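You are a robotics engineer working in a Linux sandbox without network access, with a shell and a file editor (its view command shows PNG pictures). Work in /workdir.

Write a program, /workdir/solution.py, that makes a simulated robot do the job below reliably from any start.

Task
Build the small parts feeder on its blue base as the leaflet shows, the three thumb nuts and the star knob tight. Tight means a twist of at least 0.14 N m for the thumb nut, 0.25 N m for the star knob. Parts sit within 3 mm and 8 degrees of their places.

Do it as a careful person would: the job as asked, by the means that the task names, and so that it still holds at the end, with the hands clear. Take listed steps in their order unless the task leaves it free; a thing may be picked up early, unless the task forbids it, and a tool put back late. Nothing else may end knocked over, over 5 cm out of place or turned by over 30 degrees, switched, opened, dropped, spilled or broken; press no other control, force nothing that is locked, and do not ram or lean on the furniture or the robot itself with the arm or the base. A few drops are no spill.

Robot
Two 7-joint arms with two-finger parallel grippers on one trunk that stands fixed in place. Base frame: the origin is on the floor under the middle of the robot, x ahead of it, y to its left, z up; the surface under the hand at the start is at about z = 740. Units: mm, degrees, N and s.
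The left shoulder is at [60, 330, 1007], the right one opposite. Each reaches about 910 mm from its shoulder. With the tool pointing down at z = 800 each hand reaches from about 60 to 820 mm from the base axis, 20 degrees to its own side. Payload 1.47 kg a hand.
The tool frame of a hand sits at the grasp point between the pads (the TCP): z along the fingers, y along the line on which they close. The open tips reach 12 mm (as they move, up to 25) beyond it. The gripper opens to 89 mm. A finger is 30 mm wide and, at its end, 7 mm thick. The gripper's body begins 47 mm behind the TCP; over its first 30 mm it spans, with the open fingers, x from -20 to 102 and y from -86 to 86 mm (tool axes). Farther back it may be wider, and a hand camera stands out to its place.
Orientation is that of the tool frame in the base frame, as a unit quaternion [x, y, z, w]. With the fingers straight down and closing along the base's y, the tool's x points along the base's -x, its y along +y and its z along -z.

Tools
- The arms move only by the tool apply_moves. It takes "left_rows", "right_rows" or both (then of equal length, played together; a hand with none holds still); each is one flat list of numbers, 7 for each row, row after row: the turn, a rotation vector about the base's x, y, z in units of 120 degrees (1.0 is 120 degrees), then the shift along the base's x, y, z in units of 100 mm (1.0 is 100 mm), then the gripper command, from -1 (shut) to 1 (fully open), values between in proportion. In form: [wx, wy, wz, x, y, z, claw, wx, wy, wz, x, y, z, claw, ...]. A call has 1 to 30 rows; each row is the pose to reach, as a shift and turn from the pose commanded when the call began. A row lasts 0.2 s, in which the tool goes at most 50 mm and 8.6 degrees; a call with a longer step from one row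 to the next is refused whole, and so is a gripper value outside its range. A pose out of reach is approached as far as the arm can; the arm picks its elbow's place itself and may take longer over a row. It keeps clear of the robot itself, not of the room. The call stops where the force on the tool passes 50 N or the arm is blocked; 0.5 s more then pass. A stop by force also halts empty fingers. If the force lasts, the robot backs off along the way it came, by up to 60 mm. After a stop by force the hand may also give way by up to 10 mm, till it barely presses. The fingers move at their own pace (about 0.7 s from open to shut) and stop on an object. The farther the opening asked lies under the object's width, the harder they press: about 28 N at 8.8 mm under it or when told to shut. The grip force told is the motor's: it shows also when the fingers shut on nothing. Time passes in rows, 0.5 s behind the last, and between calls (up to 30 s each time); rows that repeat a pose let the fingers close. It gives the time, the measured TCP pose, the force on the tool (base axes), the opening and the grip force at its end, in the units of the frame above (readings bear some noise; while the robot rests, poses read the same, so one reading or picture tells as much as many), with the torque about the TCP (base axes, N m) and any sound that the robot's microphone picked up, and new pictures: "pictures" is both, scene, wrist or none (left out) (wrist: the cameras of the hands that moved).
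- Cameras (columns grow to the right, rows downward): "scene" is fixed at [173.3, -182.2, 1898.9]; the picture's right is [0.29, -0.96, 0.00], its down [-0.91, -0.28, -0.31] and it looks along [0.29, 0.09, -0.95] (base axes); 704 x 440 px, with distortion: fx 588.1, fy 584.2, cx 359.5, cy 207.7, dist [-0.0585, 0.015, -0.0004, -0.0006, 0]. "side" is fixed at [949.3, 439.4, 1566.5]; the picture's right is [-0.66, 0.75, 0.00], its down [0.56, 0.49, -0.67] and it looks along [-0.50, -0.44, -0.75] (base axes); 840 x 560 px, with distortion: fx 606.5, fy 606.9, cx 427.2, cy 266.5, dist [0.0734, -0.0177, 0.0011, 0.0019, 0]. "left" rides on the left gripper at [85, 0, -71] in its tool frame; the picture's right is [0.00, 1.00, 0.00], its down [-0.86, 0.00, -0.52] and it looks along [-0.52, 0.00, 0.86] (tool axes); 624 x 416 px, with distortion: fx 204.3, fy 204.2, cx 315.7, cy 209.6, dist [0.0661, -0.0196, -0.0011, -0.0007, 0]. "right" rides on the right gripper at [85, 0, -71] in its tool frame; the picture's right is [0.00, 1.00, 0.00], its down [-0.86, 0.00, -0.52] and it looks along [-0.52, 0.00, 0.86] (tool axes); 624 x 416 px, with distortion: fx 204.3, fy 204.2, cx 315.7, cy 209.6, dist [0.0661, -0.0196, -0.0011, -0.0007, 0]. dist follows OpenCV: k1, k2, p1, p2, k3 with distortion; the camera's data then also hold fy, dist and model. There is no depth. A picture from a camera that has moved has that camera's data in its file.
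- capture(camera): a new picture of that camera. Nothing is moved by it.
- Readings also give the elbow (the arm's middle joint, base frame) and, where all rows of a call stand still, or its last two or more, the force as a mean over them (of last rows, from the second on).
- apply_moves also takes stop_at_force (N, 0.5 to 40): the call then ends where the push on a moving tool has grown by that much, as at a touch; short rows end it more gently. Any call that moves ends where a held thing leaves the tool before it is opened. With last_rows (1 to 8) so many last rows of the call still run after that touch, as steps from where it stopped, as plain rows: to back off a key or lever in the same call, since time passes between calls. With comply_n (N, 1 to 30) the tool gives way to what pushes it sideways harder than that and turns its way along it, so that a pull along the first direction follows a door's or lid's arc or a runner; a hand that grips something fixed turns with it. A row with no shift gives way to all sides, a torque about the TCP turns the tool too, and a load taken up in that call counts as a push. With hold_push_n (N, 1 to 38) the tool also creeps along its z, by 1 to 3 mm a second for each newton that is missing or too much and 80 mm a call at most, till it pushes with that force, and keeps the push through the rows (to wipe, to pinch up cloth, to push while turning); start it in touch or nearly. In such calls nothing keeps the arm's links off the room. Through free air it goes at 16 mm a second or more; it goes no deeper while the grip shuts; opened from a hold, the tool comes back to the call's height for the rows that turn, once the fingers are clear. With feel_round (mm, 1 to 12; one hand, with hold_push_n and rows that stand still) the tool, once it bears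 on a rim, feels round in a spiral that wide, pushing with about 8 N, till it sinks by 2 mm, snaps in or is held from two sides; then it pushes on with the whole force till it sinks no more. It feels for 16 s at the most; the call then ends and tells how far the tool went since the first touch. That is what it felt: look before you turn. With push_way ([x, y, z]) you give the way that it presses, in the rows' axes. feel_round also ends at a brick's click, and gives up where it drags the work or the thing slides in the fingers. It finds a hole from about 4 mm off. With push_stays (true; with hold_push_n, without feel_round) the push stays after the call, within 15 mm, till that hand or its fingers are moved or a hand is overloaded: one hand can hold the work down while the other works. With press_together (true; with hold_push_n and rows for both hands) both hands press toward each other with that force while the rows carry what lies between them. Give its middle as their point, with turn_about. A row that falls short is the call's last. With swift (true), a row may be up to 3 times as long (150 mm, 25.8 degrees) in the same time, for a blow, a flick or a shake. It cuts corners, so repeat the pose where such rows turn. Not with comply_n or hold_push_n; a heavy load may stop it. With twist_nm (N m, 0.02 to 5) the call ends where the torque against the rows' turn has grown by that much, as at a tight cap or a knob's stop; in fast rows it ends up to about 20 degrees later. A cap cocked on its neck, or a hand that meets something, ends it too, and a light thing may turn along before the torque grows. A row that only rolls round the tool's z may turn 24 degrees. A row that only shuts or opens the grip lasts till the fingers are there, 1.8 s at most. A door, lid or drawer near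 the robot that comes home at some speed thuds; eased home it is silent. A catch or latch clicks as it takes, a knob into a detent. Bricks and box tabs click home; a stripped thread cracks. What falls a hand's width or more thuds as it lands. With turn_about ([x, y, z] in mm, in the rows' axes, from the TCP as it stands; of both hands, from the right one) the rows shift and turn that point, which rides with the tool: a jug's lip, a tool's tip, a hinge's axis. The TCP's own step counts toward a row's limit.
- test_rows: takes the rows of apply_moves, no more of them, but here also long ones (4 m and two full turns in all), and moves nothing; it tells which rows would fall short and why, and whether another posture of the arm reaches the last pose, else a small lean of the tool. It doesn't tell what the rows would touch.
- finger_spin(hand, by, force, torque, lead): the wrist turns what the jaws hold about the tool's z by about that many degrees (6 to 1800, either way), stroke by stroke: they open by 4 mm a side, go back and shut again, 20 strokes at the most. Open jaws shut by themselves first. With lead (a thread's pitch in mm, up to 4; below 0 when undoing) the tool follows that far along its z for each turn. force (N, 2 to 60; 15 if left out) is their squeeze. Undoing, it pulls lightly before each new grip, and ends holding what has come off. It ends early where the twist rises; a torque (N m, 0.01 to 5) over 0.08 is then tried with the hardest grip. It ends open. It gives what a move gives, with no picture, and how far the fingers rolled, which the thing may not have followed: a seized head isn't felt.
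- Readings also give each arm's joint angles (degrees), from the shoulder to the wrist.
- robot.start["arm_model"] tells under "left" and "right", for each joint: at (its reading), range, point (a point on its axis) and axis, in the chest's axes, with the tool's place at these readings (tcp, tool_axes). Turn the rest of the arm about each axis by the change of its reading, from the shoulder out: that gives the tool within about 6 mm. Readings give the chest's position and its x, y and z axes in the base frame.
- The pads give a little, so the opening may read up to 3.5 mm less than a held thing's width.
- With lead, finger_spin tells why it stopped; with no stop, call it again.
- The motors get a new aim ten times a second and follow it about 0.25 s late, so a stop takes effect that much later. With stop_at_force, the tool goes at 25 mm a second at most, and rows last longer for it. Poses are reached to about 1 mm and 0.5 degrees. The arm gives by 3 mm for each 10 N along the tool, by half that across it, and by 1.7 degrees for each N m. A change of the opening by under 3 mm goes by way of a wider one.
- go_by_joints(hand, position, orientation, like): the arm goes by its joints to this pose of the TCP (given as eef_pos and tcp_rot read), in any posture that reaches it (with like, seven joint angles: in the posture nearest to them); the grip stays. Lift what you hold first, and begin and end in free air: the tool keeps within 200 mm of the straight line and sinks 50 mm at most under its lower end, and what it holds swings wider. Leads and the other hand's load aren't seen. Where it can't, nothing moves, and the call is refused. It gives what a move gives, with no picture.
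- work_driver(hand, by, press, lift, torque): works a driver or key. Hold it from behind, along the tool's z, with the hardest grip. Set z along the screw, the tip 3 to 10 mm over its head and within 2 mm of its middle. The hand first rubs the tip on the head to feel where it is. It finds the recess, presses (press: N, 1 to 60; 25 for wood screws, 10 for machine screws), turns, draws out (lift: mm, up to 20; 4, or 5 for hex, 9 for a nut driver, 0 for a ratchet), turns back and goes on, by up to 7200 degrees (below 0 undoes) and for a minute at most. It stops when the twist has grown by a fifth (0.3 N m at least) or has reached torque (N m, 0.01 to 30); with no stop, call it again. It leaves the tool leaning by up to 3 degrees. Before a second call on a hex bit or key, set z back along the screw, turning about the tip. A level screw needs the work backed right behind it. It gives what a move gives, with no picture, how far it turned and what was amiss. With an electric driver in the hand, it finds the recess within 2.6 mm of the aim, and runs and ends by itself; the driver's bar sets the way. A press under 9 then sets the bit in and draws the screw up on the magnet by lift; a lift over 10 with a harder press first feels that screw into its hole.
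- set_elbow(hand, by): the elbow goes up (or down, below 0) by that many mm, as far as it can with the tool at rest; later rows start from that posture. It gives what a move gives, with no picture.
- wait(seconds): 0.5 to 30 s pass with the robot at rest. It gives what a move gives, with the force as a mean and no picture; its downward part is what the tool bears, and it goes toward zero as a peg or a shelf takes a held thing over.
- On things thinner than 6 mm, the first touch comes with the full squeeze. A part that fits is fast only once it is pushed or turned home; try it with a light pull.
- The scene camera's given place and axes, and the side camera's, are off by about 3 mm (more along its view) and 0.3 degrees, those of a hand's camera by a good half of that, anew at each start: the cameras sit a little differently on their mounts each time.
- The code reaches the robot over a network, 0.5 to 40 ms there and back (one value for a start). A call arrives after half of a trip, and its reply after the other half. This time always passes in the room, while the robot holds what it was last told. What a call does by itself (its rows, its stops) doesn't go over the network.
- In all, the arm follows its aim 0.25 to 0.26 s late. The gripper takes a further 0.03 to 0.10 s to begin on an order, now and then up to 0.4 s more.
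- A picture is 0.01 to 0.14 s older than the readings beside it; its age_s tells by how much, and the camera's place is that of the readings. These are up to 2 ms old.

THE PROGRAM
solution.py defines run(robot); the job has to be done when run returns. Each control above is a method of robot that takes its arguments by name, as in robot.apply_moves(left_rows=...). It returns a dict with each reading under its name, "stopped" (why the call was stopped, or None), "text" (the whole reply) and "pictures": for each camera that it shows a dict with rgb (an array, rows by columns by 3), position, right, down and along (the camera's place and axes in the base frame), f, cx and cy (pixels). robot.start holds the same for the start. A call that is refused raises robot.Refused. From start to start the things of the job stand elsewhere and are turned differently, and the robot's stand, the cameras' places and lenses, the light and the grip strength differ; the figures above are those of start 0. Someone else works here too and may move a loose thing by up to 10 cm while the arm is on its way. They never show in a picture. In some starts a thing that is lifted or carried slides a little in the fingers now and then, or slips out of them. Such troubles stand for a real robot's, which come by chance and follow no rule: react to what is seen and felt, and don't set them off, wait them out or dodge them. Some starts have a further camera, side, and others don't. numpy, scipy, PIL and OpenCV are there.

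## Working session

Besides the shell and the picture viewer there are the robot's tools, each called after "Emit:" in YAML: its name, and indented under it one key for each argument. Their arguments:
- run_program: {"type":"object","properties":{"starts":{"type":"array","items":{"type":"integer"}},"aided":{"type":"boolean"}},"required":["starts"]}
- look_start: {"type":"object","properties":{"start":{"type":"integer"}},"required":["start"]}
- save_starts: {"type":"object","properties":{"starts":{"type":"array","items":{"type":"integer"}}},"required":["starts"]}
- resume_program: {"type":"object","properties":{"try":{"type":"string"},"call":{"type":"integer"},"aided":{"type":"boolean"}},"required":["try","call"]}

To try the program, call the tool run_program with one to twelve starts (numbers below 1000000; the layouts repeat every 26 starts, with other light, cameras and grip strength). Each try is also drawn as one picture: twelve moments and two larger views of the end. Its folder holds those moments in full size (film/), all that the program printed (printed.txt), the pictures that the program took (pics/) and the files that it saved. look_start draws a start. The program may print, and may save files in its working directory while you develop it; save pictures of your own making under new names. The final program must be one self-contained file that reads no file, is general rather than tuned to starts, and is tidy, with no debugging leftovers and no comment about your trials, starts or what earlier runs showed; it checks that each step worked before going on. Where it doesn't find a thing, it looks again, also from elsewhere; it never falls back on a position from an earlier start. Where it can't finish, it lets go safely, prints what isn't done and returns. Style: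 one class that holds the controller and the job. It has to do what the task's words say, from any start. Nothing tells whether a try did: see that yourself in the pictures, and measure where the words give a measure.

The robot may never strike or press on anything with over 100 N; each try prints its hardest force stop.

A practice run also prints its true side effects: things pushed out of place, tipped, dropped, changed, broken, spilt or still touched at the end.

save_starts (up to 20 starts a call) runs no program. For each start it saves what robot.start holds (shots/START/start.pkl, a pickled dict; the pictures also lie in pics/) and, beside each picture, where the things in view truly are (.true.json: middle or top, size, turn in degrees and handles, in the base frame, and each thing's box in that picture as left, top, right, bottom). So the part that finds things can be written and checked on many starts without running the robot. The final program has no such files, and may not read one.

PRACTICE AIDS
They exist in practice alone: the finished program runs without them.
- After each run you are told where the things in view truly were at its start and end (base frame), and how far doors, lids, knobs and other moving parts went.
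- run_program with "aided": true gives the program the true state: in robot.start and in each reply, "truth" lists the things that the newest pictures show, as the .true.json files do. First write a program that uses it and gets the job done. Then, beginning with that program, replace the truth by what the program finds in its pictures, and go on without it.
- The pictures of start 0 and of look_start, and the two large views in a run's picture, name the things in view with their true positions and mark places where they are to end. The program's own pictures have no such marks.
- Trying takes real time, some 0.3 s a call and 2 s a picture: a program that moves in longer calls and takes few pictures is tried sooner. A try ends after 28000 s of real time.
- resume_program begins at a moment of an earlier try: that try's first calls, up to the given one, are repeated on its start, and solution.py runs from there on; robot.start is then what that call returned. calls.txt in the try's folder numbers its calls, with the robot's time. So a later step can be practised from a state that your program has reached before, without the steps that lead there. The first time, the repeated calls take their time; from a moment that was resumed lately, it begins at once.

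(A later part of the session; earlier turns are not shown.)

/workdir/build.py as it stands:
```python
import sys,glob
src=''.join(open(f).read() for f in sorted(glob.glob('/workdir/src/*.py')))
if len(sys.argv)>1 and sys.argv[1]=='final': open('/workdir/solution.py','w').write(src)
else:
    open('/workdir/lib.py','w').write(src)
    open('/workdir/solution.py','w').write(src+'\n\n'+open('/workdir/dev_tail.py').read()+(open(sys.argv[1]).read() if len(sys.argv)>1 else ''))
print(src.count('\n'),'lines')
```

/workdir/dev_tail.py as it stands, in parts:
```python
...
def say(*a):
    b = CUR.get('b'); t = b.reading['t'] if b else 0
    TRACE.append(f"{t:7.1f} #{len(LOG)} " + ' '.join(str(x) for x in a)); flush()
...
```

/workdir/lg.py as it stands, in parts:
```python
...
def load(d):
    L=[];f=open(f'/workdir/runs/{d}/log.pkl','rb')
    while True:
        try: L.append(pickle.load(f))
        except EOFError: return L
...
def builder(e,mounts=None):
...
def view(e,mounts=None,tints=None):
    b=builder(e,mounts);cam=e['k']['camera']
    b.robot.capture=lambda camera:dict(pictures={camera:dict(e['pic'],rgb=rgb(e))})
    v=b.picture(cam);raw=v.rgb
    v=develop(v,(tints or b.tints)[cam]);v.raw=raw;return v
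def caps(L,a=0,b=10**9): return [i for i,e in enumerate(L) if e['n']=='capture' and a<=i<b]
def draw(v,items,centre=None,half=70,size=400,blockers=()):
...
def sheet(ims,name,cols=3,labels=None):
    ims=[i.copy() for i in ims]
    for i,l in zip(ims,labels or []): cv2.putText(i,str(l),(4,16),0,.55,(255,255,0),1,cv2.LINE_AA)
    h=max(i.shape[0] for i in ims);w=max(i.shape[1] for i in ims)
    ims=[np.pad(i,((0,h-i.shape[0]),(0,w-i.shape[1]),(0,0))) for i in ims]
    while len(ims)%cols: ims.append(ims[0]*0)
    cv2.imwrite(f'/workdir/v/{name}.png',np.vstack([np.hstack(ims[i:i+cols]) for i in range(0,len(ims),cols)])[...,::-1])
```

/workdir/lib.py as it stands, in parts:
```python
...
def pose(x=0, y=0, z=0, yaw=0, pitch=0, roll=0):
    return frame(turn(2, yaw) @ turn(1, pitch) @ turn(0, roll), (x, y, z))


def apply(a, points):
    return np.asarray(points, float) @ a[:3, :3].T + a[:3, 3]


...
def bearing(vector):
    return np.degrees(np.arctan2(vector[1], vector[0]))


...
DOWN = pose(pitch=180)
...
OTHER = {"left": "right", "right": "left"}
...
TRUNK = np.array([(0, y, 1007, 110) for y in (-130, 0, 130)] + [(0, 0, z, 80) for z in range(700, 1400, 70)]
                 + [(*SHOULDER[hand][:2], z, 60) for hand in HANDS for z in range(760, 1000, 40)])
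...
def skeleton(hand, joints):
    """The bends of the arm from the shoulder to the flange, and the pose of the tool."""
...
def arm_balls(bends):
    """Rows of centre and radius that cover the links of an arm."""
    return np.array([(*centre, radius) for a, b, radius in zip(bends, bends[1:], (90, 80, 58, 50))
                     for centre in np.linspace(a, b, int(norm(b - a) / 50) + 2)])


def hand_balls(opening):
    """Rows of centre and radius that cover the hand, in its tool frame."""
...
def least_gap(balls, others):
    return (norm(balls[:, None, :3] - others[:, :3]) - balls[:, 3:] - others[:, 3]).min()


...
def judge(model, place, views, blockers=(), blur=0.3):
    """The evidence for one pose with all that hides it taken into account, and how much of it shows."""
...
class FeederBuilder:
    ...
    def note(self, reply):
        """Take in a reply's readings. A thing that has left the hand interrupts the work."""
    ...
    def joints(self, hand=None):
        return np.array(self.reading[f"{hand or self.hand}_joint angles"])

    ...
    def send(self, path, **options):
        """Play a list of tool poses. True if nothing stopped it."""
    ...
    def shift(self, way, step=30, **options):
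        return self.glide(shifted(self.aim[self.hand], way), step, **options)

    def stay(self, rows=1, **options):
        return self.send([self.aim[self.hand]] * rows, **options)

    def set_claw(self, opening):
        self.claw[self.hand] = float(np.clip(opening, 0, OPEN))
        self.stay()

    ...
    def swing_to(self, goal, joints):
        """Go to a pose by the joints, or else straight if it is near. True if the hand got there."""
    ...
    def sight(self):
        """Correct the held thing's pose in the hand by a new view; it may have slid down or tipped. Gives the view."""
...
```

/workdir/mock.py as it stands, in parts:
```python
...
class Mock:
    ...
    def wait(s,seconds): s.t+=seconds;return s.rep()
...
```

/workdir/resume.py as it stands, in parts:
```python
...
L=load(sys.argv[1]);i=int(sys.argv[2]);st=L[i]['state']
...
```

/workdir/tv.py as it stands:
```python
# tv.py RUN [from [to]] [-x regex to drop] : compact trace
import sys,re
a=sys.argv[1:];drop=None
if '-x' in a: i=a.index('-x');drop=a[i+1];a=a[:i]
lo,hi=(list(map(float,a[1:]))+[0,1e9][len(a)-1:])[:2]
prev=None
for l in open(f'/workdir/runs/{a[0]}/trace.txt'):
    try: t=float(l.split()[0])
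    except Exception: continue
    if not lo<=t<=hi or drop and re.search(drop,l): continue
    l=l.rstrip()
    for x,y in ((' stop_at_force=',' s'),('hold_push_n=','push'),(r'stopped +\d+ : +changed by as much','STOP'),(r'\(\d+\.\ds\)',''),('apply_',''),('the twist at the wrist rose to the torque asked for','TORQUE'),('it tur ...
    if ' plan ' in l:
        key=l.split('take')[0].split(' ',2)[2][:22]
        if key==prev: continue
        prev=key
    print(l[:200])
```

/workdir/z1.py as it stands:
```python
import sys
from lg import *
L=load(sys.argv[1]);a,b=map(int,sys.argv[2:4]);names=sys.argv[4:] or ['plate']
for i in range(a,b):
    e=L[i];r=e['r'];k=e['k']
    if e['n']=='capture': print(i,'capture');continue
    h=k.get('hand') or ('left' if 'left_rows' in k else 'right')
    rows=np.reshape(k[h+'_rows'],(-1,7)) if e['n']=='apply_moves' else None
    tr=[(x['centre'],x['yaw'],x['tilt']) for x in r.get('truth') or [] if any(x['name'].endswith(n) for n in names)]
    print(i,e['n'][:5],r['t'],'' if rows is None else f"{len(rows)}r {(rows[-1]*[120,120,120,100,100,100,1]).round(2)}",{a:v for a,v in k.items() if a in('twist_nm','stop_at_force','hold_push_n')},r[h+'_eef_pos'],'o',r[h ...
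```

Emit:
resume_program:
  try: "015_start22"
  call: 370
  aided: true

```text
start 22: the program ran to its end; ended at 622 s after 32 calls; force stops 0; side effects: none; picture: runs/016_start22/film.png
truly, at the start (base frame, mm): feeder base middle [557.0, -80.0, 757.0], turned -90.0 degrees; magnet coil middle [653.0, 94.0, 773.0], turned 78.0 degrees; spring pack middle [698.0, 21.0, 784.0], turned 118.0 degrees; spring pack middle [494.0, 86.0, 751.0], turned 103.0 degrees; spring pack middle [728.0, 150.0, 784.0], turned 42.0 degrees; drive plate middle [448.0, 355.0, 777.0], turned 36.0 degrees; drive cover middle [709.0, 304.0, 784.0], turned 47.0 degrees; small feeder bowl middle [564.0, -503.0, 762.0], turned -52.0 degrees; centre cone middle [519.0, 57.0, 749.0], turned -85.0 degrees; clamp washer middle [392.0, -255.0, 758.0], turned -90.0 degrees; track wiper middle [357.0, -166.0, 765.0], turned 113.0 degrees; air jet middle [681.0, -56.0, 757.0], turned -83.0 degrees; light gate middle [527.0, -210.0, 757.0], turned 71.0 degrees; thumb nut middle [464.0, -13.0, 748.0], turned -2.0 degrees; thumb nut middle [389.0, -435.0, 747.0], turned 9.0 degrees; thumb nut middle [476.0, -245.0, 755.0], turned 74.0 degrees
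truly, at the end (base frame, mm): feeder base middle [557.0, -80.0, 757.0], turned -90.0 degrees; magnet coil middle [560.0, -80.0, 797.0], turned 90.0 degrees; spring pack middle [614.0, -80.0, 808.0], turned -90.0 degrees; spring pack middle [533.0, -126.0, 808.0], turned 150.0 degrees; spring pack middle [534.0, -33.0, 808.0], turned 30.0 degrees; drive plate middle [560.0, -79.0, 871.0], turned 30.0 degrees; drive cover middle [709.0, 304.0, 784.0], turned 47.0 degrees; small feeder bowl middle [564.0, -503.0, 762.0], turned -52.0 degrees; centre cone middle [519.0, 57.0, 749.0], turned -85.0 degrees; clamp washer middle [392.0, -255.0, 758.0], turned -90.0 degrees; track wiper middle [357.0, -166.0, 765.0], turned 113.0 degrees; air jet middle [681.0, -56.0, 757.0], turned -83.0 degrees; light gate middle [527.0, -210.0, 757.0], turned 71.0 degrees; thumb nut middle [464.0, -13.0, 748.0], turned -2.0 degrees; thumb nut middle [389.0, -435.0, 747.0], turned 9.0 degrees; thumb nut middle [614.0, -86.0, 848.0], turned 99.0 degrees
```

```bash
cd /workdir; cut -c1-260 runs/016_start22/trace.txt
```

```text
  572.5 #1 j 61.7 yaw -219.62362377100334
  575.9 #5    apply_ hold_push_n=20 [616.0, -86.1, 881.0] F [-6.4, -3.6, 19.4] o 13.3    
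  578.0 #6    apply_ hold_push_n=20 twist_nm=0.26 [620.2, -91.5, 881.2] F [0.1, -7.2, 20.9] o 13.7 T0.17 g1.9 j76.0 [614.0, -87.0, 848.0] y97.0 base[([557.0, -80.0], -90.0)]   
  581.4 #6 RESULT 13 20 0.26 slipped [614.0, -87.0, 848.0] y97.0 base[([557.0, -80.0], -90.0)]
  584.5 #10    apply_ hold_push_n=20 [615.3, -86.0, 880.8] F [-5.4, -3.3, 19.9] o 13.8    
  586.6 #11    apply_ hold_push_n=20 twist_nm=0.22 [618.4, -89.4, 881.2] F [-1.4, -6.4, 20.9] o 13.8 T0.11 g1.8 j85.2 [614.0, -86.0, 848.0] y102.0 base[([557.0, -80.0], -90.0)]   
  590.0 #11 RESULT 13 20 0.22 slipped [614.0, -86.0, 848.0] y102.0 base[([557.0, -80.0], -90.0)]
  593.0 #15    apply_ hold_push_n=20 [614.8, -86.3, 880.8] F [-4.9, -4.9, 20.1] o 14.5    
  595.1 #16    apply_ hold_push_n=20 twist_nm=0.19 [618.2, -88.1, 881.3] F [-1.0, 0.1, 1.7] o 12.9 T0.0 g0.3 j75.9 [614.0, -86.0, 848.0] y102.0 base[([557.0, -80.0], -90.0)] stopped  10 : the held thing left the tool  
  597.5 #16 RESULT 13 20 0.19 stopped [614.0, -86.0, 848.0] y102.0 base[([557.0, -80.0], -90.0)]
  600.3 #20    apply_ hold_push_n=30 [615.8, -85.8, 880.7] F [-6.3, -7.0, 30.0] o 14.4    
  602.5 #21    apply_ hold_push_n=30 twist_nm=0.26 [618.3, -87.1, 881.1] F [-3.0, -1.3, 4.0] o 13.2 T-0.01 g1.6 j74.5 [614.0, -86.0, 848.0] y100.0 base[([557.0, -80.0], -90.0)] stopped  9 : the held thing left the tool  
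  605.5 #21 RESULT 13 30 0.26 stopped [614.0, -86.0, 848.0] y100.0 base[([557.0, -80.0], -90.0)]
  608.7 #25    apply_ hold_push_n=30 [616.6, -85.8, 880.9] F [-6.6, -6.4, 30.8] o 17.0    
  610.9 #26    apply_ hold_push_n=30 twist_nm=0.26 [618.7, -86.0, 881.3] F [-0.7, 0.2, 3.1] o 15.5 T0.0 g0.8 j67.7 [614.0, -86.0, 848.0] y99.0 base[([557.0, -80.0], -90.0)] stopped  7 : the held thing left the tool  
  612.8 #26 RESULT 15.5 30 0.26 stopped [614.0, -86.0, 848.0] y99.0 base[([557.0, -80.0], -90.0)]
  616.4 #30    apply_ hold_push_n=38 [616.3, -86.0, 880.6] F [-9.3, -8.4, 38.4] o 15.2    
  618.5 #31    apply_ hold_push_n=38 twist_nm=0.26 [619.0, -86.7, 881.3] F [-1.4, 0.4, 3.0] o 12.9 T0.0 g0.7 j73.1 [614.0, -86.0, 848.0] y99.0 base[([557.0, -80.0], -90.0)] stopped  8 : the held thing left the tool  
  621.3 #31 RESULT 13 38 0.26 stopped [614.0, -86.0, 848.0] y99.0 base[([557.0, -80.0], -90.0)]
  622.0 #32 END
```

```bash
cd /workdir && cat > exp_curve.py <<'EOF'
def main(b):
    b.reading.update({k: v for k, v in b.robot.r.start.items() if k != 'pictures'})
    b.held = None; b.aim[b.hand] = b.tool(); h = b.hand
    b.claw[h] = 27; b.stay()
    yaw = bearing(b.tool()[:3, 1]) - 90
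    tool = pose(614.2, -87.0, 872, yaw=yaw) @ DOWN
    b.swing_to(tool, b.joints())
    def log(tag):
        r = b.reading; L = [x for x in r['truth'] if x['name'].endswith('nut') and x['centre'][2] > 840][0]
        say(tag, 'j', r[h + '_joint angles'][6], 'nut', L['yaw'], 'T', r[h + '_ft_torque'][2], 'F', r[h + '_wrist_force'])
    log('open'); b.set_claw(0); log('shut')
    a = 0
    def go(to, step):
        nonlocal a
        n = int(abs(to - a) / step + .99)
        b.send([tool @ pose(yaw=x) for x in np.linspace(a, to, n + 1)[1:]] + [tool @ pose(yaw=to)] * 3); a = to; log(f'at {to}')
    for to in (-3, -6, -10, -15, -25, -40, -30, -24, -20, -16, -12, -9, -6, -3, 0, 3, 6, 9, 12, 15, 20): go(to, 2)
    for _ in range(2): b.note(b.robot.wait(seconds=5)); log('wait')
    say(b.reading['text'])
    go(45, 1); go(70, 1); go(95, 1)
    b.set_claw(27); log('open'); b.note(b.robot.wait(seconds=5)); log('wait')
    b.set_claw(0); log('shut')
    for to in (93, 91, 89, 87, 85, 82, 79, 75, 70, 65, 60, 50): go(to, 2)
    b.set_claw(27)
    b.shift((0, 0, 20))
EOF
python3 resume.py 015_start22 331 exp_curve.py
```

```text
1977 lines
resume at call 332
```

Emit:
resume_program:
  try: "015_start22"
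  call: 370
  aided: true

```text
start 22: the program ran to its end; ended at 667 s after 46 calls; force stops 0; side effects: none; picture: runs/017_start22/film.png
truly, at the start (base frame, mm): feeder base middle [557.0, -80.0, 757.0], turned -90.0 degrees; magnet coil middle [653.0, 94.0, 773.0], turned 78.0 degrees; spring pack middle [698.0, 21.0, 784.0], turned 118.0 degrees; spring pack middle [494.0, 86.0, 751.0], turned 103.0 degrees; spring pack middle [728.0, 150.0, 784.0], turned 42.0 degrees; drive plate middle [448.0, 355.0, 777.0], turned 36.0 degrees; drive cover middle [709.0, 304.0, 784.0], turned 47.0 degrees; small feeder bowl middle [564.0, -503.0, 762.0], turned -52.0 degrees; centre cone middle [519.0, 57.0, 749.0], turned -85.0 degrees; clamp washer middle [392.0, -255.0, 758.0], turned -90.0 degrees; track wiper middle [357.0, -166.0, 765.0], turned 113.0 degrees; air jet middle [681.0, -56.0, 757.0], turned -83.0 degrees; light gate middle [527.0, -210.0, 757.0], turned 71.0 degrees; thumb nut middle [464.0, -13.0, 748.0], turned -2.0 degrees; thumb nut middle [389.0, -435.0, 747.0], turned 9.0 degrees; thumb nut middle [476.0, -245.0, 755.0], turned 74.0 degrees
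truly, at the end (base frame, mm): feeder base middle [557.0, -80.0, 757.0], turned -90.0 degrees; magnet coil middle [560.0, -80.0, 797.0], turned 90.0 degrees; spring pack middle [614.0, -81.0, 808.0], turned -90.0 degrees; spring pack middle [533.0, -127.0, 808.0], turned 150.0 degrees; spring pack middle [533.0, -33.0, 808.0], turned 30.0 degrees; drive plate middle [560.0, -80.0, 871.0], turned 31.0 degrees; drive cover middle [709.0, 304.0, 784.0], turned 47.0 degrees; small feeder bowl middle [564.0, -503.0, 762.0], turned -52.0 degrees; centre cone middle [519.0, 57.0, 749.0], turned -85.0 degrees; clamp washer middle [392.0, -255.0, 758.0], turned -90.0 degrees; track wiper middle [357.0, -166.0, 765.0], turned 113.0 degrees; air jet middle [681.0, -56.0, 757.0], turned -83.0 degrees; light gate middle [527.0, -210.0, 757.0], turned 71.0 degrees; thumb nut middle [464.0, -13.0, 748.0], turned -2.0 degrees; thumb nut middle [389.0, -435.0, 747.0], turned 9.0 degrees; thumb nut middle [614.0, -87.0, 848.0], turned 91.0 degrees
```

```bash
cd /workdir; cut -c1-200 runs/017_start22/trace.txt
```

```text
  573.3 #2 open j 61.7 nut 97.0 T 0.0 F [0.4, -0.1, -0.5]
  574.4 #3 shut j 61.7 nut 97.0 T -0.03 F [-0.2, 0.0, -0.1]
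  576.0 #4 at -3 j 59.0 nut 100.0 T 0.0 F [0.1, 0.5, 1.5]
  577.5 #5 at -6 j 56.0 nut 103.0 T -0.06 F [0.2, 1.2, -0.2]
  579.0 #6 at -10 j 52.5 nut 106.0 T 0.0 F [0.3, -0.3, 0.7]
  580.8 #7 at -15 j 47.9 nut 111.0 T 0.01 F [0.3, -0.6, -0.5]
  582.9 #8 at -25 j 38.3 nut 122.0 T -0.05 F [-1.3, 1.7, 0.4]
  585.7 #9 at -40 j 24.1 nut 137.0 T 0.01 F [0.4, -0.3, -0.8]
  587.8 #10 at -30 j 33.4 nut 127.0 T -0.04 F [-0.8, 0.6, 0.3]
  589.5 #11 at -24 j 39.3 nut 121.0 T -0.02 F [0.0, 0.2, 0.0]
  591.1 #12 at -20 j 42.9 nut 117.0 T 0.01 F [0.7, 0.0, 0.0]
  592.6 #13 at -16 j 46.7 nut 113.0 T 0.01 F [1.7, 1.3, -0.7]
  594.2 #14 at -12 j 50.4 nut 109.0 T 0.03 F [0.1, 0.0, 0.8]
  595.7 #15 at -9 j 53.1 nut 106.0 T 0.03 F [-1.5, -0.4, 2.8]
  597.3 #16 at -6 j 56.0 nut 103.0 T 0.03 F [-1.6, 0.3, 2.7]
  598.8 #17 at -3 j 58.7 nut 100.0 T 0.05 F [0.1, 0.2, -0.3]
  600.4 #18 at 0 j 61.8 nut 97.0 T 0.01 F [0.2, 0.6, -0.4]
  601.9 #19 at 3 j 64.3 nut 95.0 T 0.04 F [-0.2, 0.0, 2.0]
  603.4 #20 at 6 j 67.1 nut 94.0 T 0.05 F [-0.2, 0.4, 0.2]
  605.0 #21 at 9 j 70.0 nut 93.0 T 0.09 F [-0.4, 0.2, 1.5]
  606.5 #22 at 12 j 73.0 nut 93.0 T 0.07 F [0.9, -2.0, 0.2]
  608.1 #23 at 15 j 75.9 nut 93.0 T 0.06 F [-2.4, -2.2, 1.2]
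  609.8 #24 at 20 j 80.6 nut 92.0 T 0.05 F [-1.2, -0.8, 3.0]
  615.4 #25 wait j 80.7 nut 92.0 T 0.03 F [0.1, -0.5, 3.5]
  620.9 #26 wait j 80.7 nut 92.0 T -0.01 F [0.7, -1.0, 2.0]
  620.9 #26 t: 620.9
left_eef_pos: [249.8, 519.9, 1050.0]
left_tcp_rot: [0.924, 0.383, 0.001, 0.0]
left_wrist_force: [-0.4, -1.4, 0.2]
left_mean force: [-0.01, -0.07, 0.05]
left_ft_torque: [-0.02, -0.02, 0.0]
left_opening: 89.0
left_grip_force: 0.1
left_joint angles: [-44.5, -42.0, -0.4, 138.7, -0.2, 83.2, 0.3]
left_elbow: [-51.7, 216.6, 1261.2]
right_eef_pos: [613.9, -86.5, 872.2]
right_tcp_rot: [0.867, -0.498, 0.0, 0.002]
right_wrist_force: [0.7, -1.0, 2.0]
right_mean force: [-0.24, -0.6, 2.64]
right_ft_torque: [0.0, 0.04, -0.01]
right_opening: 19.3
right_grip_force: 21.1
right_joint angles: [29.8, 31.4, -7.7, 90.0, 4.6, 59.0, 80.7]
right_elbow: [234.2, -240.9, 1229.2]
chest position: [-0.2, 0.1, 1006.9]
chest axes: [[1.0, 0.0, 0.0001], [0.0, 1.0, 0.0], [-0.0001, 0.0, 1.0]]
  627.0 #27 at 45 j 104.0 nut 91.0 T 0.08 F [-0.1, -0.3, -0.7]
  633.2 #28 at 70 j 127.1 nut 86.0 T 0.05 F [-2.4, -3.2, 3.9]
  639.4 #29 at 95 j 150.3 nut 85.0 T 0.08 F [-2.9, 0.5, 1.4]
  640.3 #30 open j 150.2 nut 85.0 T 0.01 F [-0.3, 0.0, -0.5]
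  645.8 #31 wait j 150.2 nut 85.0 T -0.03 F [0.3, 0.2, 0.4]
  646.8 #32 shut j 150.2 nut 85.0 T -0.01 F [-1.2, 0.1, -0.1]
  648.1 #33 at 93 j 148.8 nut 86.0 T -0.04 F [0.2, 0.7, -0.1]
  649.5 #34 at 91 j 147.0 nut 87.0 T -0.04 F [0.3, 0.5, -0.3]
  650.8 #35 at 89 j 145.1 nut 87.0 T -0.05 F [-0.4, 2.6, 0.0]
  652.1 #36 at 87 j 143.1 nut 87.0 T -0.09 F [-1.1, 0.4, 0.7]
  653.5 #37 at 85 j 141.3 nut 87.0 T -0.04 F [1.0, 0.7, -0.1]
  655.0 #38 at 82 j 138.3 nut 88.0 T -0.02 F [-0.3, 0.1, -0.6]
  656.6 #39 at 79 j 135.8 nut 88.0 T -0.04 F [-0.5, 0.5, -0.3]
  658.1 #40 at 75 j 132.1 nut 89.0 T 0.02 F [0.6, -2.6, 0.7]
  659.9 #41 at 70 j 127.4 nut 89.0 T -0.02 F [0.1, 0.3, 0.2]
  661.6 #42 at 65 j 123.6 nut 90.0 T -0.42 F [1.4, 1.2, 0.8]
  663.3 #43 at 60 j 118.2 nut 91.0 T -0.27 F [1.0, 2.4, 3.2]
  665.5 #44 at 50 j 109.1 nut 91.0 T -0.23 F [0.2, 2.9, 3.0]
  667.3 #46 END
```

```bash
cd /workdir; for s in 14 16 23 24; do echo "=== $s"; python3 tv.py 015_start$s | grep -E "False|lose|LOST|REST|FAILED|REFUSED|gone|audit|thud|seated.*q0\.[0-5]" | cut -c1-200; done
```

```text
=== 14
90 #70 plan spring REST right c9.0 w20 take[458.8 -107.6 803.6 y88.7 t172.7] o34 leave[310.7 -518.7 815.0 y-150.0 t135.0] o34 goal[304.3 -530.7 740.5 y120.0 t0.0] 
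255 #180 inspect spring right 2v q-0.25LOST[303.8 -531.0 739.6 y119.9 t0.1] truth d[45.6 24.5 33 ] y119.0 t90 
255 #180 audit spring 
267 #189 plan spring REST right c9.1 w20 take[235.5 -560.0 770.3 y29.5 t134.9] o34 leave[290.9 -561.0 807.2 y-120.0 t135.0] o34 goal[294.3 -540.7 740.5 y-30.0 t0.0] 
336 #248 plan spring REST left c9.3 w20 take[296.8 -146.2 780.1 y15.4 t161.5] o34 leave[450.1 158.5 811.6 y-30.0 t120.0] o34 goal[434.3 159.3 740.5 y60.0 t0.0] 
371 #275 pick spring False o33.9 g0.0 F[-0.1 0.1 0.4] 
407 #301 pick spring False o34.2 g0.0 F[0.4 0.4 0.3] 
876 #587 travel FAILED [311.0 -48.1 905.8 y-162.7 t180.0] 
1424 #935 plan air jet REST left c8.4 w34 take[218.1 -86.9 768.9 y-86.5 t179.1] o42 leave[416.0 167.0 769.2 y-86.5 t180.0] o48 goal[433.0 168.0 749.5 y93.5 t90.0] 
=== 16
540 #349 plan nut REST right c10.2 w19 take[272.9 -60.7 768.8 y-179.5 t178.9] o33 leave[332.7 224.3 766.3 y150.0 t105.0] o33 goal[321.1 231.1 741.9 y150.0 t15.0] 
573 #372 lose nut[320.2 230.6 740.1 y-0.0 t0.2] 
599 #386 inspect nut left 3v q-1.00LOST[320.2 230.6 740.1 y-0.0 t0.2] truth d[3.2 -45.4 0.5] y-81.0 t0 
599 #386 audit nut 
789 #479 plan nut REST right c30.8 w19 take[269.4 44.4 767.1 y153.0 t180.0] o33 leave[330.0 225.9 763.5 y150.0 t105.0] o33 goal[321.1 231.1 754.5 y-144.1 t105.0] 
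835 #510 plan nut REST right c8.4 w19 take[297.4 245.2 771.4 y149.8 t149.8] o33 leave[334.7 223.2 765.1 y150.0 t105.0] o33 goal[321.1 231.1 740.5 y180.0 t0.0] 
850 #520 inspect nut right 3v q0.54LOST[321.5 231.2 762.6 y-95.8 t105.2] truth d[-10.7 5.8 10.7] y60.0 t90 
850 #520 audit nut 
870 #531 plan nut REST right c9.7 w19 take[315.2 235.8 768.8 y150.1 t180.0] o33 leave[332.7 224.3 766.3 y150.0 t105.0] o33 goal[321.1 231.1 741.9 y-30.0 t15.0] 
922 #565 REFUSED go_by_joints it found no way there; nothing moved
1211 #738 pick cone False o67.9 g0.0 F[0.3 -0.4 0.5] 
1220 #744 inspect cone right 2v q-1.30LOST[530.5 28.1 740.0 y-109.1 t0.0] truth d[-71.5 0.1 0 ] y-74.0 t0 
1220 #744 audit cone 
=== 23
144 #95 pick coil False o40.8 g0.1 F[-0.9 -0.4 -0.1] 
169 #111 pick coil False o40.8 g0.1 F[0.4 0.4 0.3] 
617 #416 plan nut REST left c9.2 w19 take[456.6 -101.2 768.3 y-52.0 t180.0] o24 leave[505.9 308.1 768.8 y-150.0 t180.0] o33 goal[511.1 311.1 740.5 y30.0 t0.0] 
783 #500 plan nut REST left c31.8 w19 take[622.9 -84.1 767.1 y-75.3 t180.0] o33 leave[521.1 311.4 763.5 y-90.0 t105.0] o33 goal[521.1 301.1 754.5 y-90.0 t105.0] 
798 #509 plan nut REST left c32.2 w19 take[624.5 -84.0 767.1 y-70.6 t180.0] o33 leave[521.1 311.4 763.5 y-90.0 t105.0] o33 goal[521.1 301.1 754.5 y171.5 t105.0] 
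830 #532 plan nut REST left c9.3 w19 take[521.1 272.1 771.7 y-90.1 t149.4] o33 leave[509.9 346.4 765.6 y-120.0 t105.0] o33 goal[501.1 331.1 740.5 y-180.0 t0.0] 
845 #542 inspect nut left 3v q0.72LOST[521.2 301.1 761.4 y171.1 t105.6] truth d[1.2 -11 9.3] y-180.0 t90 
845 #542 audit nut 
1384 #880 seated star knob True q0.27 off[0.5 -1.1 1.1 0.2 0.1 -13.3] ==== 
1435 #919 plan air jet REST left c10.3 w18 take[517.5 -92.1 772.1 y-134.7 t149.5] o23 leave[660.4 260.4 772.6 y-134.6 t150.0] o32 goal[658.0 258.0 749.5 y-44.6 t90.0] 
1588 #1026 plan track wiper REST left c7.4 w34 take[470.5 -204.4 769.0 y85.1 t178.0] o48 leave[664.6 270.7 769.2 y85.0 t180.0] o48 goal[648.2 278.2 749.5 y-95.0 t90.0] 
=== 24
247 #180 plan spring REST left c10.3 w33 take[349.3 -191.3 775.0 y-166.7 t147.1] o47 leave[582.9 33.6 771.5 y-133.0 t150.0] o47 goal[574.3 24.3 751.4 y137.0 t90.0] 
580 #403 plan nut REST left c11.6 w19 take[323.2 -317.7 768.8 y-86.1 t180.0] o33 leave[332.8 237.7 766.3 y-120.0 t105.0] o33 goal[326.1 226.1 741.9 y-120.0 t15.0] 
635 #437 plan nut REST right c32.8 w19 take[319.3 -349.9 767.1 y16.4 t180.0] o33 leave[326.1 -433.0 767.3 y90.0 t105.0] o33 goal[326.1 -423.9 753.5 y-8.5 t105.0] 
1294 #846 seated star knob True q0.44 off[-0.8 -0.5 -0.9 -0.3 -0.4 -6.3] ==== 
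```

```bash
cd /workdir && python3 tv.py 015_start14 -x "spot|hold_push|twist" | cut -c1-200 | awk '$1>190 && $1<470'
```

```text
201 #137 seated coil True q0.82 off[0.6 0.1 0.2 0.2 0 0.9] truth d[0.5 -0.5 -0.1] y90.0 t0 ==== 
201 #137 plan spring FIT right c2.2 w22 take[427.3 180.4 819.3 y146.6 t179.9] o36 leave[513.8 -36.6 843.4 y90.0 t179.7] o36 goal[513.9 -29.7 764.1 y-90.0 t0.3] 
208 #143 inspect spring right 2v q0.87[421.1 184.4 740.0 y-31.9 t0.1] truth d[-0.4 0.2 0.4] y-32.0 t0 
219 #152 pick spring True o22.1 g27.9 F[1.1 -1.0 -1.6] held d[-0.5 -0.3 0.1] t0/0 
222 #155 sight [-0.2 -0.2 0 0.3 -0.1 -0.1] o22.1 held d[-0.7 0.5 -0.5] t0/0 
225 #159 sight [-0.1 0.1 -0.1 -0.1 2 0 ] o22.1 held d[0.3 0.4 0.1] t2/0 
226 #161 s3 [513.9 -34.6 851.3] F [-0.6 1.5 -2.2] o 22.1 STOP held d[-0.2 0.4 0.2] t0/2
236 #164 insert True at[0.3 1.5 0.4 0.5 0.2 0 ] held d[0.3 0.1 -0.1] t0/2 
248 #174 seated spring True q1.23 off[0.3 -0.1 -0.5 0.1 0.2 0.4] truth d[0.1 0.6 0.5] y-90.0 t0 ==== 
255 #180 inspect spring right 2v q-0.25LOST[303.8 -531.0 739.6 y119.9 t0.1] truth d[45.6 24.5 33 ] y119.0 t90 
255 #180 audit spring 
267 #189 inspect spring right 3v q0.99[297.4 -534.0 751.1 y119.1 t90.1] truth d[0.4 -0.1 0 ] y119.0 t90 
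267 #189 plan spring REST right c9.1 w20 take[235.5 -560.0 770.3 y29.5 t134.9] o34 leave[290.9 -561.0 807.2 y-120.0 t135.0] o34 goal[294.3 -540.7 740.5 y-30.0 t0.0] 
281 #201 pick spring True o19.8 g27.3 F[0.3 0.3 -0.9] held d[-0.3 -0.1 -0.1] t90/90 
287 #205 sight [0.1 0.2 0.1 0 -1.1 0 ] o19.8 held d[-0.3 0 0.2] t1/0 
296 #212 set_down True 
296 #212 plan spring FIT right c2.9 w22 take[300.3 -545.3 820.1 y-29.9 t179.7] o36 leave[439.0 20.9 843.0 y29.9 t179.7] o36 goal[432.9 17.0 763.8 y29.9 t0.3] 
303 #219 inspect spring right 2v q0.66[294.0 -542.0 740.0 y-30.1 t0.1] truth d[-0.5 -0.2 0.4] y-30.0 t0 
314 #228 pick spring True o22.1 g27.6 F[-0.5 -0.3 -1.3] held d[-0.1 0.1 0.8] t0/0 
318 #231 sight [0 0 0 -0.1 -0.1 0 ] o22.1 held d[0.1 0.1 0.3] t0/0 
321 #235 sight [0 0 0 0 0.3 0 ] o22.1 held d[0 0.4 0.5] t0/0 
322 #237 s3 [438.9 20.7 843.4] F [0.6 -0.5 0.4] o 22.1 STOP held d[0.4 -0.6 -0.1] t0/0
327 #239 insert True at[0.3 0.2 0.7 0.1 -0.1 0.3] held d[-0.5 -0.5 -0.2] t0/0 
336 #248 seated spring True q1.30 off[-0.2 0.3 0.1 0.3 0 1.2] truth d[-0.7 -0.5 0.2] y30.0 t0 ==== 
336 #248 plan spring REST left c9.3 w20 take[296.8 -146.2 780.1 y15.4 t161.5] o34 leave[450.1 158.5 811.6 y-30.0 t120.0] o34 goal[434.3 159.3 740.5 y60.0 t0.0] 
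353 #259 inspect spring left 3v q1.09[362.8 -133.6 750.8 y106.9 t76.3] truth d[0.3 -0.4 0.3] y106.0 t76 
371 #275 pick spring False o33.9 g0.0 F[-0.1 0.1 0.4] 
387 #285 inspect spring left 3v q1.07[362.6 -133.5 750.9 y107.1 t75.9] truth d[0.2 -0.4 0.7] y106.0 t76 
407 #301 pick spring False o34.2 g0.0 F[0.4 0.4 0.3] 
422 #311 inspect spring left 3v q1.05[362.4 -133.6 750.6 y106.9 t76.3] truth d[0 -0.6 0.1] y106.0 t76 
436 #321 pick spring True o20.4 g28.4 F[-0.2 0.5 -1.4] held d[-0.2 -0.5 0.1] t76/76 
440 #325 sight [-1 -0.2 0 0 0.5 0.2] o20.4 held d[0.4 0.6 -0.3] t0/0 
449 #332 set_down True 
449 #332 plan spring FIT left c2.6 w22 take[427.5 159.5 819.1 y-0.1 t179.9] o36 leave[426.6 -72.9 843.4 y-30.0 t179.7] o36 goal[433.0 -76.8 764.1 y150.0 t0.3] 
457 #339 inspect spring left 2v q0.86[434.9 158.9 740.0 y179.1 t0.1] truth d[0.4 -1 0.4] y180.0 t0 
469 #349 pick spring True o22.2 g27.5 F[0.3 0.3 -2.6] held d[0.3 -0.6 -0.6] t0/1 
```

```bash
cd /workdir && python3 tv.py 015_start14 -x "spot|hold_push|twist" | cut -c1-200 | awk '$1>85 && $1<165'; python3 z1.py 015_start14 88 100 pack | cut -c1-400 | sed -e 's/(\[422.0, 184.0, 784.0\], -32.0, 0)//; s/(\[321.0, -145.0, 761.0\], 106.0, 76)//'; python3 z1.py 015_start14 262 276 xx | cut -c1-250
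```

```text
90 #70 plan spring REST right c9.0 w20 take[458.8 -107.6 803.6 y88.7 t172.7] o34 leave[310.7 -518.7 815.0 y-150.0 t135.0] o34 goal[304.3 -530.7 740.5 y120.0 t0.0] 
130 #79 inspect spring right 3v q1.15[448.3 -159.3 748.8 y-2.8 t52.7] truth d[-0.3 0 -0.3] y-3.0 t53 
142 #90 pick spring True o20.1 g27.8 F[1.0 -0.5 -2.3] held d[-0.6 -0.6 0.6] t53/53 
149 #94 sight [-13.6 0 11.5 0 -4.5 0 ] o20.1 held d[2.5 1.8 -17.7] t5/1 
157 #101 set_down True 
157 #101 plan coil FIT right c2.4 w20 take[595.8 -15.4 819.9 y25.8 t179.8] o34 leave[459.7 -29.7 843.8 y90.0 t179.7] o34 goal[459.9 -30.0 764.0 y90.0 t0.3] 
88 apply 140.7 4r [-0.  0.  0.  0.  0. 12. -1.] {'stop_at_force': 25} [458.7, -106.4, 814.7] o 20.1 g 27.5 F [-0.2, 0.4, -1.7] j -49.2  [, , ([451.0, -123.0, 787.0], -3.0, 53)]
89 apply 142.1 4r [ -0.   0.   0.   0.   0. 102.  -1.] {} [457.3, -105.5, 918.0] o 20.1 g 27.8 F [1.0, -0.5, -2.3] j -51.5  [, , ([450.0, -122.0, 890.0], -3.0, 53)]
90 go_by 147.4  {} [310.4, -519.2, 954.6] o 20.1 g 27.9 F [-0.1, -0.4, -1.5] j 144.4  [, , ([304.0, -531.0, 924.0], 119.0, 1)]
91 go_by 148.6  {} [310.4, -519.2, 935.0] o 20.1 g 27.7 F [0.2, -0.2, -1.5] j 146.9  [, , ([304.0, -531.0, 904.0], 120.0, 1)]
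92 apply 149.3 1r [ 0.  0.  0.  0.  0.  0. -1.] {} [310.2, -519.3, 934.6] o 20.1 g 27.9 F [-0.2, -0.4, -1.5] j 146.9  [, , ([304.0, -531.0, 904.0], 120.0, 1)]
93 capture
94 apply 150.7 3r [ -2.25   3.9   -0.01   0.72   0.41 -82.09  -1.  ] {} [313.0, -518.9, 853.3] o 20.1 g 28.0 F [-0.6, 0.3, -1.1] j 153.4  [, , ([304.0, -532.0, 824.0], 120.0, 4)]
95 apply 151.8 3r [  0.   0.   0.   0.   0. -12.  -1.] {'stop_at_force': 4} [311.2, -518.9, 840.9] o 20.1 g 28.2 F [-0.6, -0.7, -1.6] j 154.2  [, , ([302.0, -532.0, 811.0], 120.0, 4)]
96 go_by 152.5  {} [311.1, -518.9, 840.6] o 20.1 g 27.6 F [0.3, 0.3, -1.5] j 154.2  [, , ([302.0, -532.0, 811.0], 120.0, 4)]
97 apply 154.0 5r [ 0.   0.   0.   0.   0.  -8.5 -1. ] {'stop_at_force': 4} [310.7, -518.6, 831.4] o 20.1 g 28.5 F [0.1, -0.7, -2.2] j 154.8  [, , ([302.0, -531.0, 802.0], 120.0, 4)]
98 apply 154.9 1r [ 0.    0.    0.    0.    0.    0.   -0.24] {} [310.7, -518.7, 831.5] o 34.3 g 0.1 F [0.2, -0.2, 0.2] j 154.8  [, , ([258.0, -555.0, 751.0], 119.0, 90)]
99 apply 156.1 3r [ 0.    0.    0.   11.87  6.85 11.67 -0.24] {} [322.5, -512.0, 843.4] o 34.3 g 0.0 F [-0.1, 0.0, 0.0] j 154.3  [, , ([258.0, -555.0, 751.0], 119.0, 90)]
262 capture
263 apply 362.4 3r [  0.    -0.     0.     0.     0.   -68.    -0.24] {} [285.1, -148.7, 862.9] o 33.9 g 0.0 F [-0.7, -0.7, -0.3] j 116.7  []
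264 apply 363.3 3r [  0.     0.     0.     0.     0.   -10.    -0.24] {'stop_at_force': 8} [285.0, -149.1, 861.6] o 33.9 g 0.0 F [0.5, 0.5, -0.1] j 116.8  []
265 apply 364.1 1r [ 0.   -0.   -0.   -0.11  0.04 -3.   -0.24] {} [285.0, -149.1, 861.7] o 33.9 g 0.0 F [0.1, 0.5, -0.4] j 116.8  []
266 apply 364.8 1r [ 0.   -0.   -0.   -0.11  0.04 -3.   -0.24] {} [285.0, -149.1, 861.7] o 33.9 g 0.1 F [-0.3, -0.4, 0.3] j 116.8  []
267 apply 365.5 1r [ 0.   -0.   -0.   -0.11  0.04 -3.   -0.24] {} [285.0, -149.1, 861.6] o 33.9 g 0.0 F [0.4, -0.4, -0.2] j 116.8  []
268 apply 366.8 4r [  0.     0.     0.     9.02   2.51 -15.37  -0.24] {'stop_at_force': 8} [293.3, -145.9, 846.1] o 33.9 g 0.1 F [1.1, -0.1, -0.1] j 118.2  []
269 apply 367.5 1r [ 0.   -0.   -0.    0.4  -0.44 -3.   -0.24] {} [294.4, -147.4, 842.8] o 33.9 g 0.1 F [0.1, 1.3, -0.4] j 118.3  []
270 apply 368.2 1r [ 0.    0.   -0.   -0.37  0.61 -3.   -0.24] {} [294.5, -147.2, 842.9] o 33.9 g 0.1 F [0.6, -0.4, 0.3] j 118.3  []
271 apply 368.9 1r [ 0.   -0.    0.   -0.44  0.47 -3.   -0.24] {} [294.5, -147.2, 842.9] o 33.9 g 0.0 F [0.0, -1.0, 0.3] j 118.3  []
272 apply 369.7 1r [ 0.   -0.   -0.    0.    0.    0.   -0.24] {} [294.5, -147.2, 842.9] o 33.9 g 0.1 F [0.0, -0.6, 0.2] j 118.3  []
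273 apply 370.6 3r [ 0.    0.    0.   -8.99 -2.53 15.39 -0.24] {} [290.6, -147.3, 850.6] o 33.9 g 0.0 F [-0.1, -0.1, 0.2] j 118.0  []
274 apply 371.9 4r [  0.    -0.    -0.     0.     0.   102.    -0.24] {} [290.5, -148.6, 953.3] o 33.9 g 0.0 F [-0.1, 0.1, 0.4] j 109.4  []
275 go_by 375.1  {} [295.8, -159.5, 902.5] o 33.9 g 0.1 F [-0.8, -0.2, -0.5] j 93.6  []
```

```bash
cd /workdir && export OMP_NUM_THREADS=1 OPENBLAS_NUM_THREADS=1 && cat > t7.py <<'EOF'
from lg import *
L=load('015_start14')
for i in (263,264,268,269,273,289,290,294,316,317):
    r=L[i]['r'];print(i,L[i]['n'],r['left_eef_pos'],r['left_joint angles'],r['left_elbow'],r['stopped'],[l for l in r['text'].split('\n') if not l.startswith(('left_','right_','t:','chest','truth'))][:3])
e=L[93];b=builder(e);v=view(e);t=b.held
e2=L[caps(L,94)[0]]
P=b.tool()@t.taken
b.snap=lambda:v
b.sight()
sheet([draw(v,[]),draw(v,[(t.model,P)],apply(P,t.model.centre),70),draw(v,[(t.model,b.tool()@t.grasp)],apply(P,t.model.centre),70)],'s1')
print(judge(t.model,P,[v],v.covers[:8]),judge(t.model,b.tool()@t.grasp,[v],v.covers[:8]))
EOF
python3 t7.py | cut -c1-400
```

```text
263 apply_moves [285.1, -148.7, 862.9] [79.5, 19.9, -4.0, 112.6, -37.6, 54.9, 116.7] [92.2, 182.3, 1263.6] None ['left hand out of reach, approached as far as the arm can: row 1 (row 1: the arm would meet the other arm; short by 13.0 mm and 0.0 degrees)', "left joints allow a turn about the tool's z of: [300.0, -60.0]"]
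264 apply_moves [285.0, -149.1, 861.6] [79.5, 20.0, -4.0, 112.6, -37.6, 54.8, 116.8] [89.4, 182.1, 1264.0] None ['left hand out of reach, approached as far as the arm can: row 2 (row 2: the arm would meet the other arm; short by 5.0 mm and 0.0 degrees)', "left joints allow a turn about the tool's z of: [70.0, -60.0]"]
268 apply_moves [293.3, -145.9, 846.1] [76.3, 21.5, -1.8, 113.2, -39.7, 53.0, 118.2] [99.3, 177.7, 1261.0] None ["left joints allow a turn about the tool's z of: [300.0, -60.0]"]
269 apply_moves [294.4, -147.4, 842.8] [76.2, 22.0, -1.8, 113.0, -39.8, 52.7, 118.3] [99.0, 177.3, 1257.7] None ["left joints allow a turn about the tool's z of: [0.0, -60.0]"]
273 apply_moves [290.6, -147.3, 850.6] [76.4, 21.0, -1.5, 113.0, -39.4, 53.7, 118.0] [100.5, 181.8, 1263.3] None ['left hand out of reach, approached as far as the arm can: row 2 (row 2: the arm would meet the other arm; short by 4.0 mm and 0.0 degrees)', "left joints allow a turn about the tool's z of: [0.0, -60.0]"]
289 apply_moves [284.5, -147.8, 856.7] [73.7, 20.1, 2.2, 113.1, -39.9, 54.9, -61.0] [98.9, 180.6, 1266.8] None ['left hand out of reach, approached as far as the arm can: row 1 (row 1: the arm would meet the other arm; short by 6.0 mm and 0.0 degrees)', "left joints allow a turn about the tool's z of: [120.0, -240.0]"]
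290 apply_moves [284.1, -147.8, 855.4] [73.7, 20.2, 2.2, 113.2, -40.0, 54.7, -60.9] [98.9, 180.6, 1266.8] None ['left hand out of reach, approached as far as the arm can: row 2 (row 2: the arm would meet the other arm; short by 6.0 mm and 0.0 degrees)', "left joints allow a turn about the tool's z of: [20.0, -240.0]"]
294 apply_moves [294.2, -146.2, 840.7] [72.8, 21.8, 1.6, 113.5, -41.1, 52.6, -60.4] [106.5, 178.6, 1257.4] None ["left joints allow a turn about the tool's z of: [120.0, -270.0]"]
316 apply_moves [300.6, -144.9, 800.5] [62.2, 24.7, 1.4, 113.6, -3.1, 41.6, -97.1] [139.1, 177.9, 1250.3] None ["left joints allow a turn about the tool's z of: [110.0, -310.0]"]
317 apply_moves [301.5, -144.4, 782.1] [62.0, 26.9, 1.5, 113.9, -3.4, 39.2, -97.0] [141.6, 170.6, 1246.1] None ["left joints allow a turn about the tool's z of: [110.0, -310.0]"]
[0.23 0.28] [0.61 0.37]
```

View /workdir/v/s1.png

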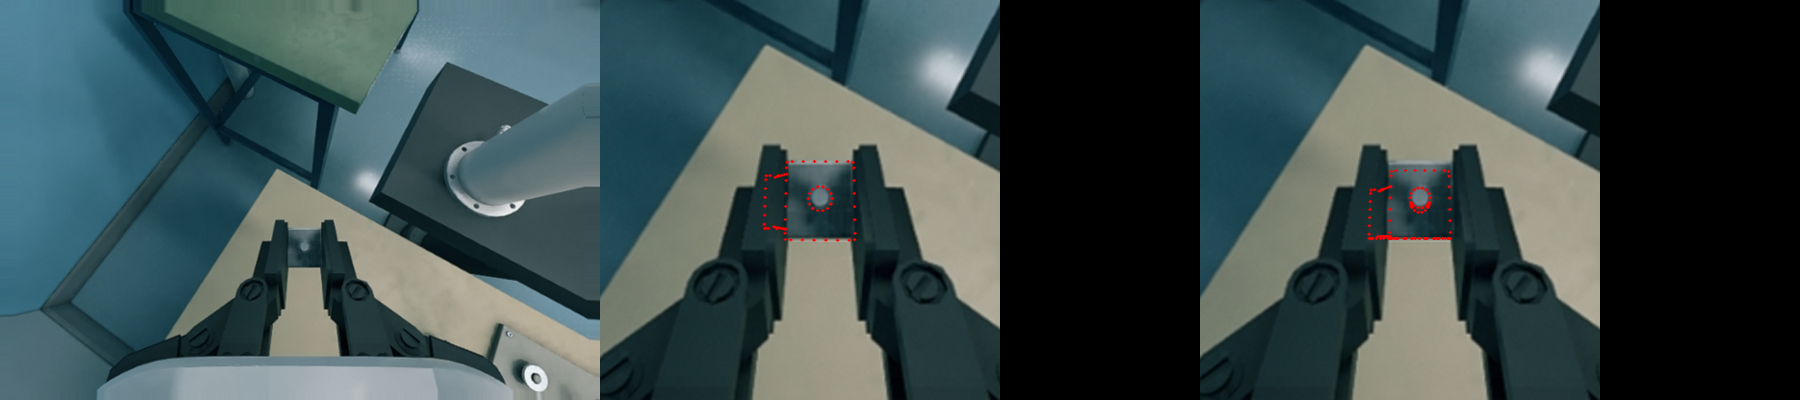

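```bash
cd /workdir && export OMP_NUM_THREADS=1 OPENBLAS_NUM_THREADS=1 && cat > t7.py <<'EOF'
from lg import *
import glob,re
for d in sorted(glob.glob('runs/01[2-5]_*')):
    try: L=load(d[5:])
    except Exception as e: continue
    worst=[]
    for i,e in enumerate(L):
        if e['n'] not in('apply_moves','go_by_joints'): continue
        r=e['r'];k=e['k'];h=k.get('hand') or ('left' if 'left_rows' in k else 'right')
        bends,tool=skeleton(h,np.array(r[h+'_joint angles']));balls=hand_balls(89)
        own=np.vstack([np.c_[apply(tool,balls[:,:3]),balls[:,3]],arm_balls(bends)[-5:]])
        oth=arm_balls(skeleton(OTHER[h],np.array(r[OTHER[h]+'_joint angles']))[0])
        m=re.search(r'out of reach.*',r['text'])
        g=least_gap(own,oth),least_gap(own,TRUNK)
        if m: print(d[5:],i,np.round(g),r[h+'_eef_pos'],m[0][50:170])
        else: worst.append(g)
    print(d[5:],'free min',np.round(np.min(worst,0)))
EOF
python3 t7.py | cut -c1-250
```

```text
012_start13 free min [104.  97.]
012_start21 free min [51. 52.]
012_start27 free min [19. 38.]
012_start4 free min [37. 38.]
012_start6 free min [20. 39.]
012_start8 free min [40. 23.]
014_start11 free min [33. 40.]
014_start12 free min [38. 24.]
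014_start25 free min [145.  74.]
014_start3 free min [37. 58.]
014_start4 free min [21. 41.]
014_start5 free min [19. 31.]
014_start6 free min [19. 37.]
014_start8 free min [120.  64.]
015_start0 free min [ 45. -23.]
015_start14 263 [29. 15.] [285.1, -148.7, 862.9] w 1 (row 1: the arm would meet the other arm; short by 13.0 mm and 0.0 degrees)
015_start14 264 [29. 14.] [285.0, -149.1, 861.6] w 2 (row 2: the arm would meet the other arm; short by 5.0 mm and 0.0 degrees)
015_start14 265 [29. 14.] [285.0, -149.1, 861.7] w 1 (row 1: the arm would meet the other arm; short by 3.0 mm and 0.0 degrees)
015_start14 267 [29. 14.] [285.0, -149.1, 861.6] w 1 (row 1: the arm would meet the other arm; short by 3.0 mm and 0.0 degrees)
015_start14 270 [36. 17.] [294.5, -147.2, 842.9] w 1 (row 1: the arm would meet the other arm; short by 3.0 mm and 0.0 degrees)
015_start14 271 [36. 17.] [294.5, -147.2, 842.9] w 1 (row 1: the arm would meet the other arm; short by 4.0 mm and 0.0 degrees)
015_start14 273 [33. 15.] [290.6, -147.3, 850.6] w 2 (row 2: the arm would meet the other arm; short by 4.0 mm and 0.0 degrees)
015_start14 289 [30. 13.] [284.5, -147.8, 856.7] w 1 (row 1: the arm would meet the other arm; short by 6.0 mm and 0.0 degrees)
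015_start14 290 [30. 12.] [284.1, -147.8, 855.4] w 2 (row 2: the arm would meet the other arm; short by 6.0 mm and 0.0 degrees)
015_start14 291 [30. 12.] [284.1, -147.8, 855.5] w 1 (row 1: the arm would meet the other arm; short by 3.0 mm and 0.0 degrees)
015_start14 292 [30. 12.] [284.0, -147.8, 855.5] w 1 (row 1: the arm would meet the other arm; short by 4.0 mm and 0.0 degrees)
015_start14 293 [30. 12.] [284.1, -147.8, 855.5] w 1 (row 1: the arm would meet the other arm; short by 3.0 mm and 0.0 degrees)
015_start14 299 [38. 15.] [294.3, -145.7, 832.3] w 1 (row 1: the arm would meet the other arm; short by 5.0 mm and 0.0 degrees)
015_start14 free min [29. 14.]
015_start16 free min [19. 25.]
015_start17 free min [18. 15.]
015_start19 free min [372. 185.]
015_start22 free min [280. 122.]
015_start23 free min [29. 49.]
015_start24 free min [19. 37.]
```

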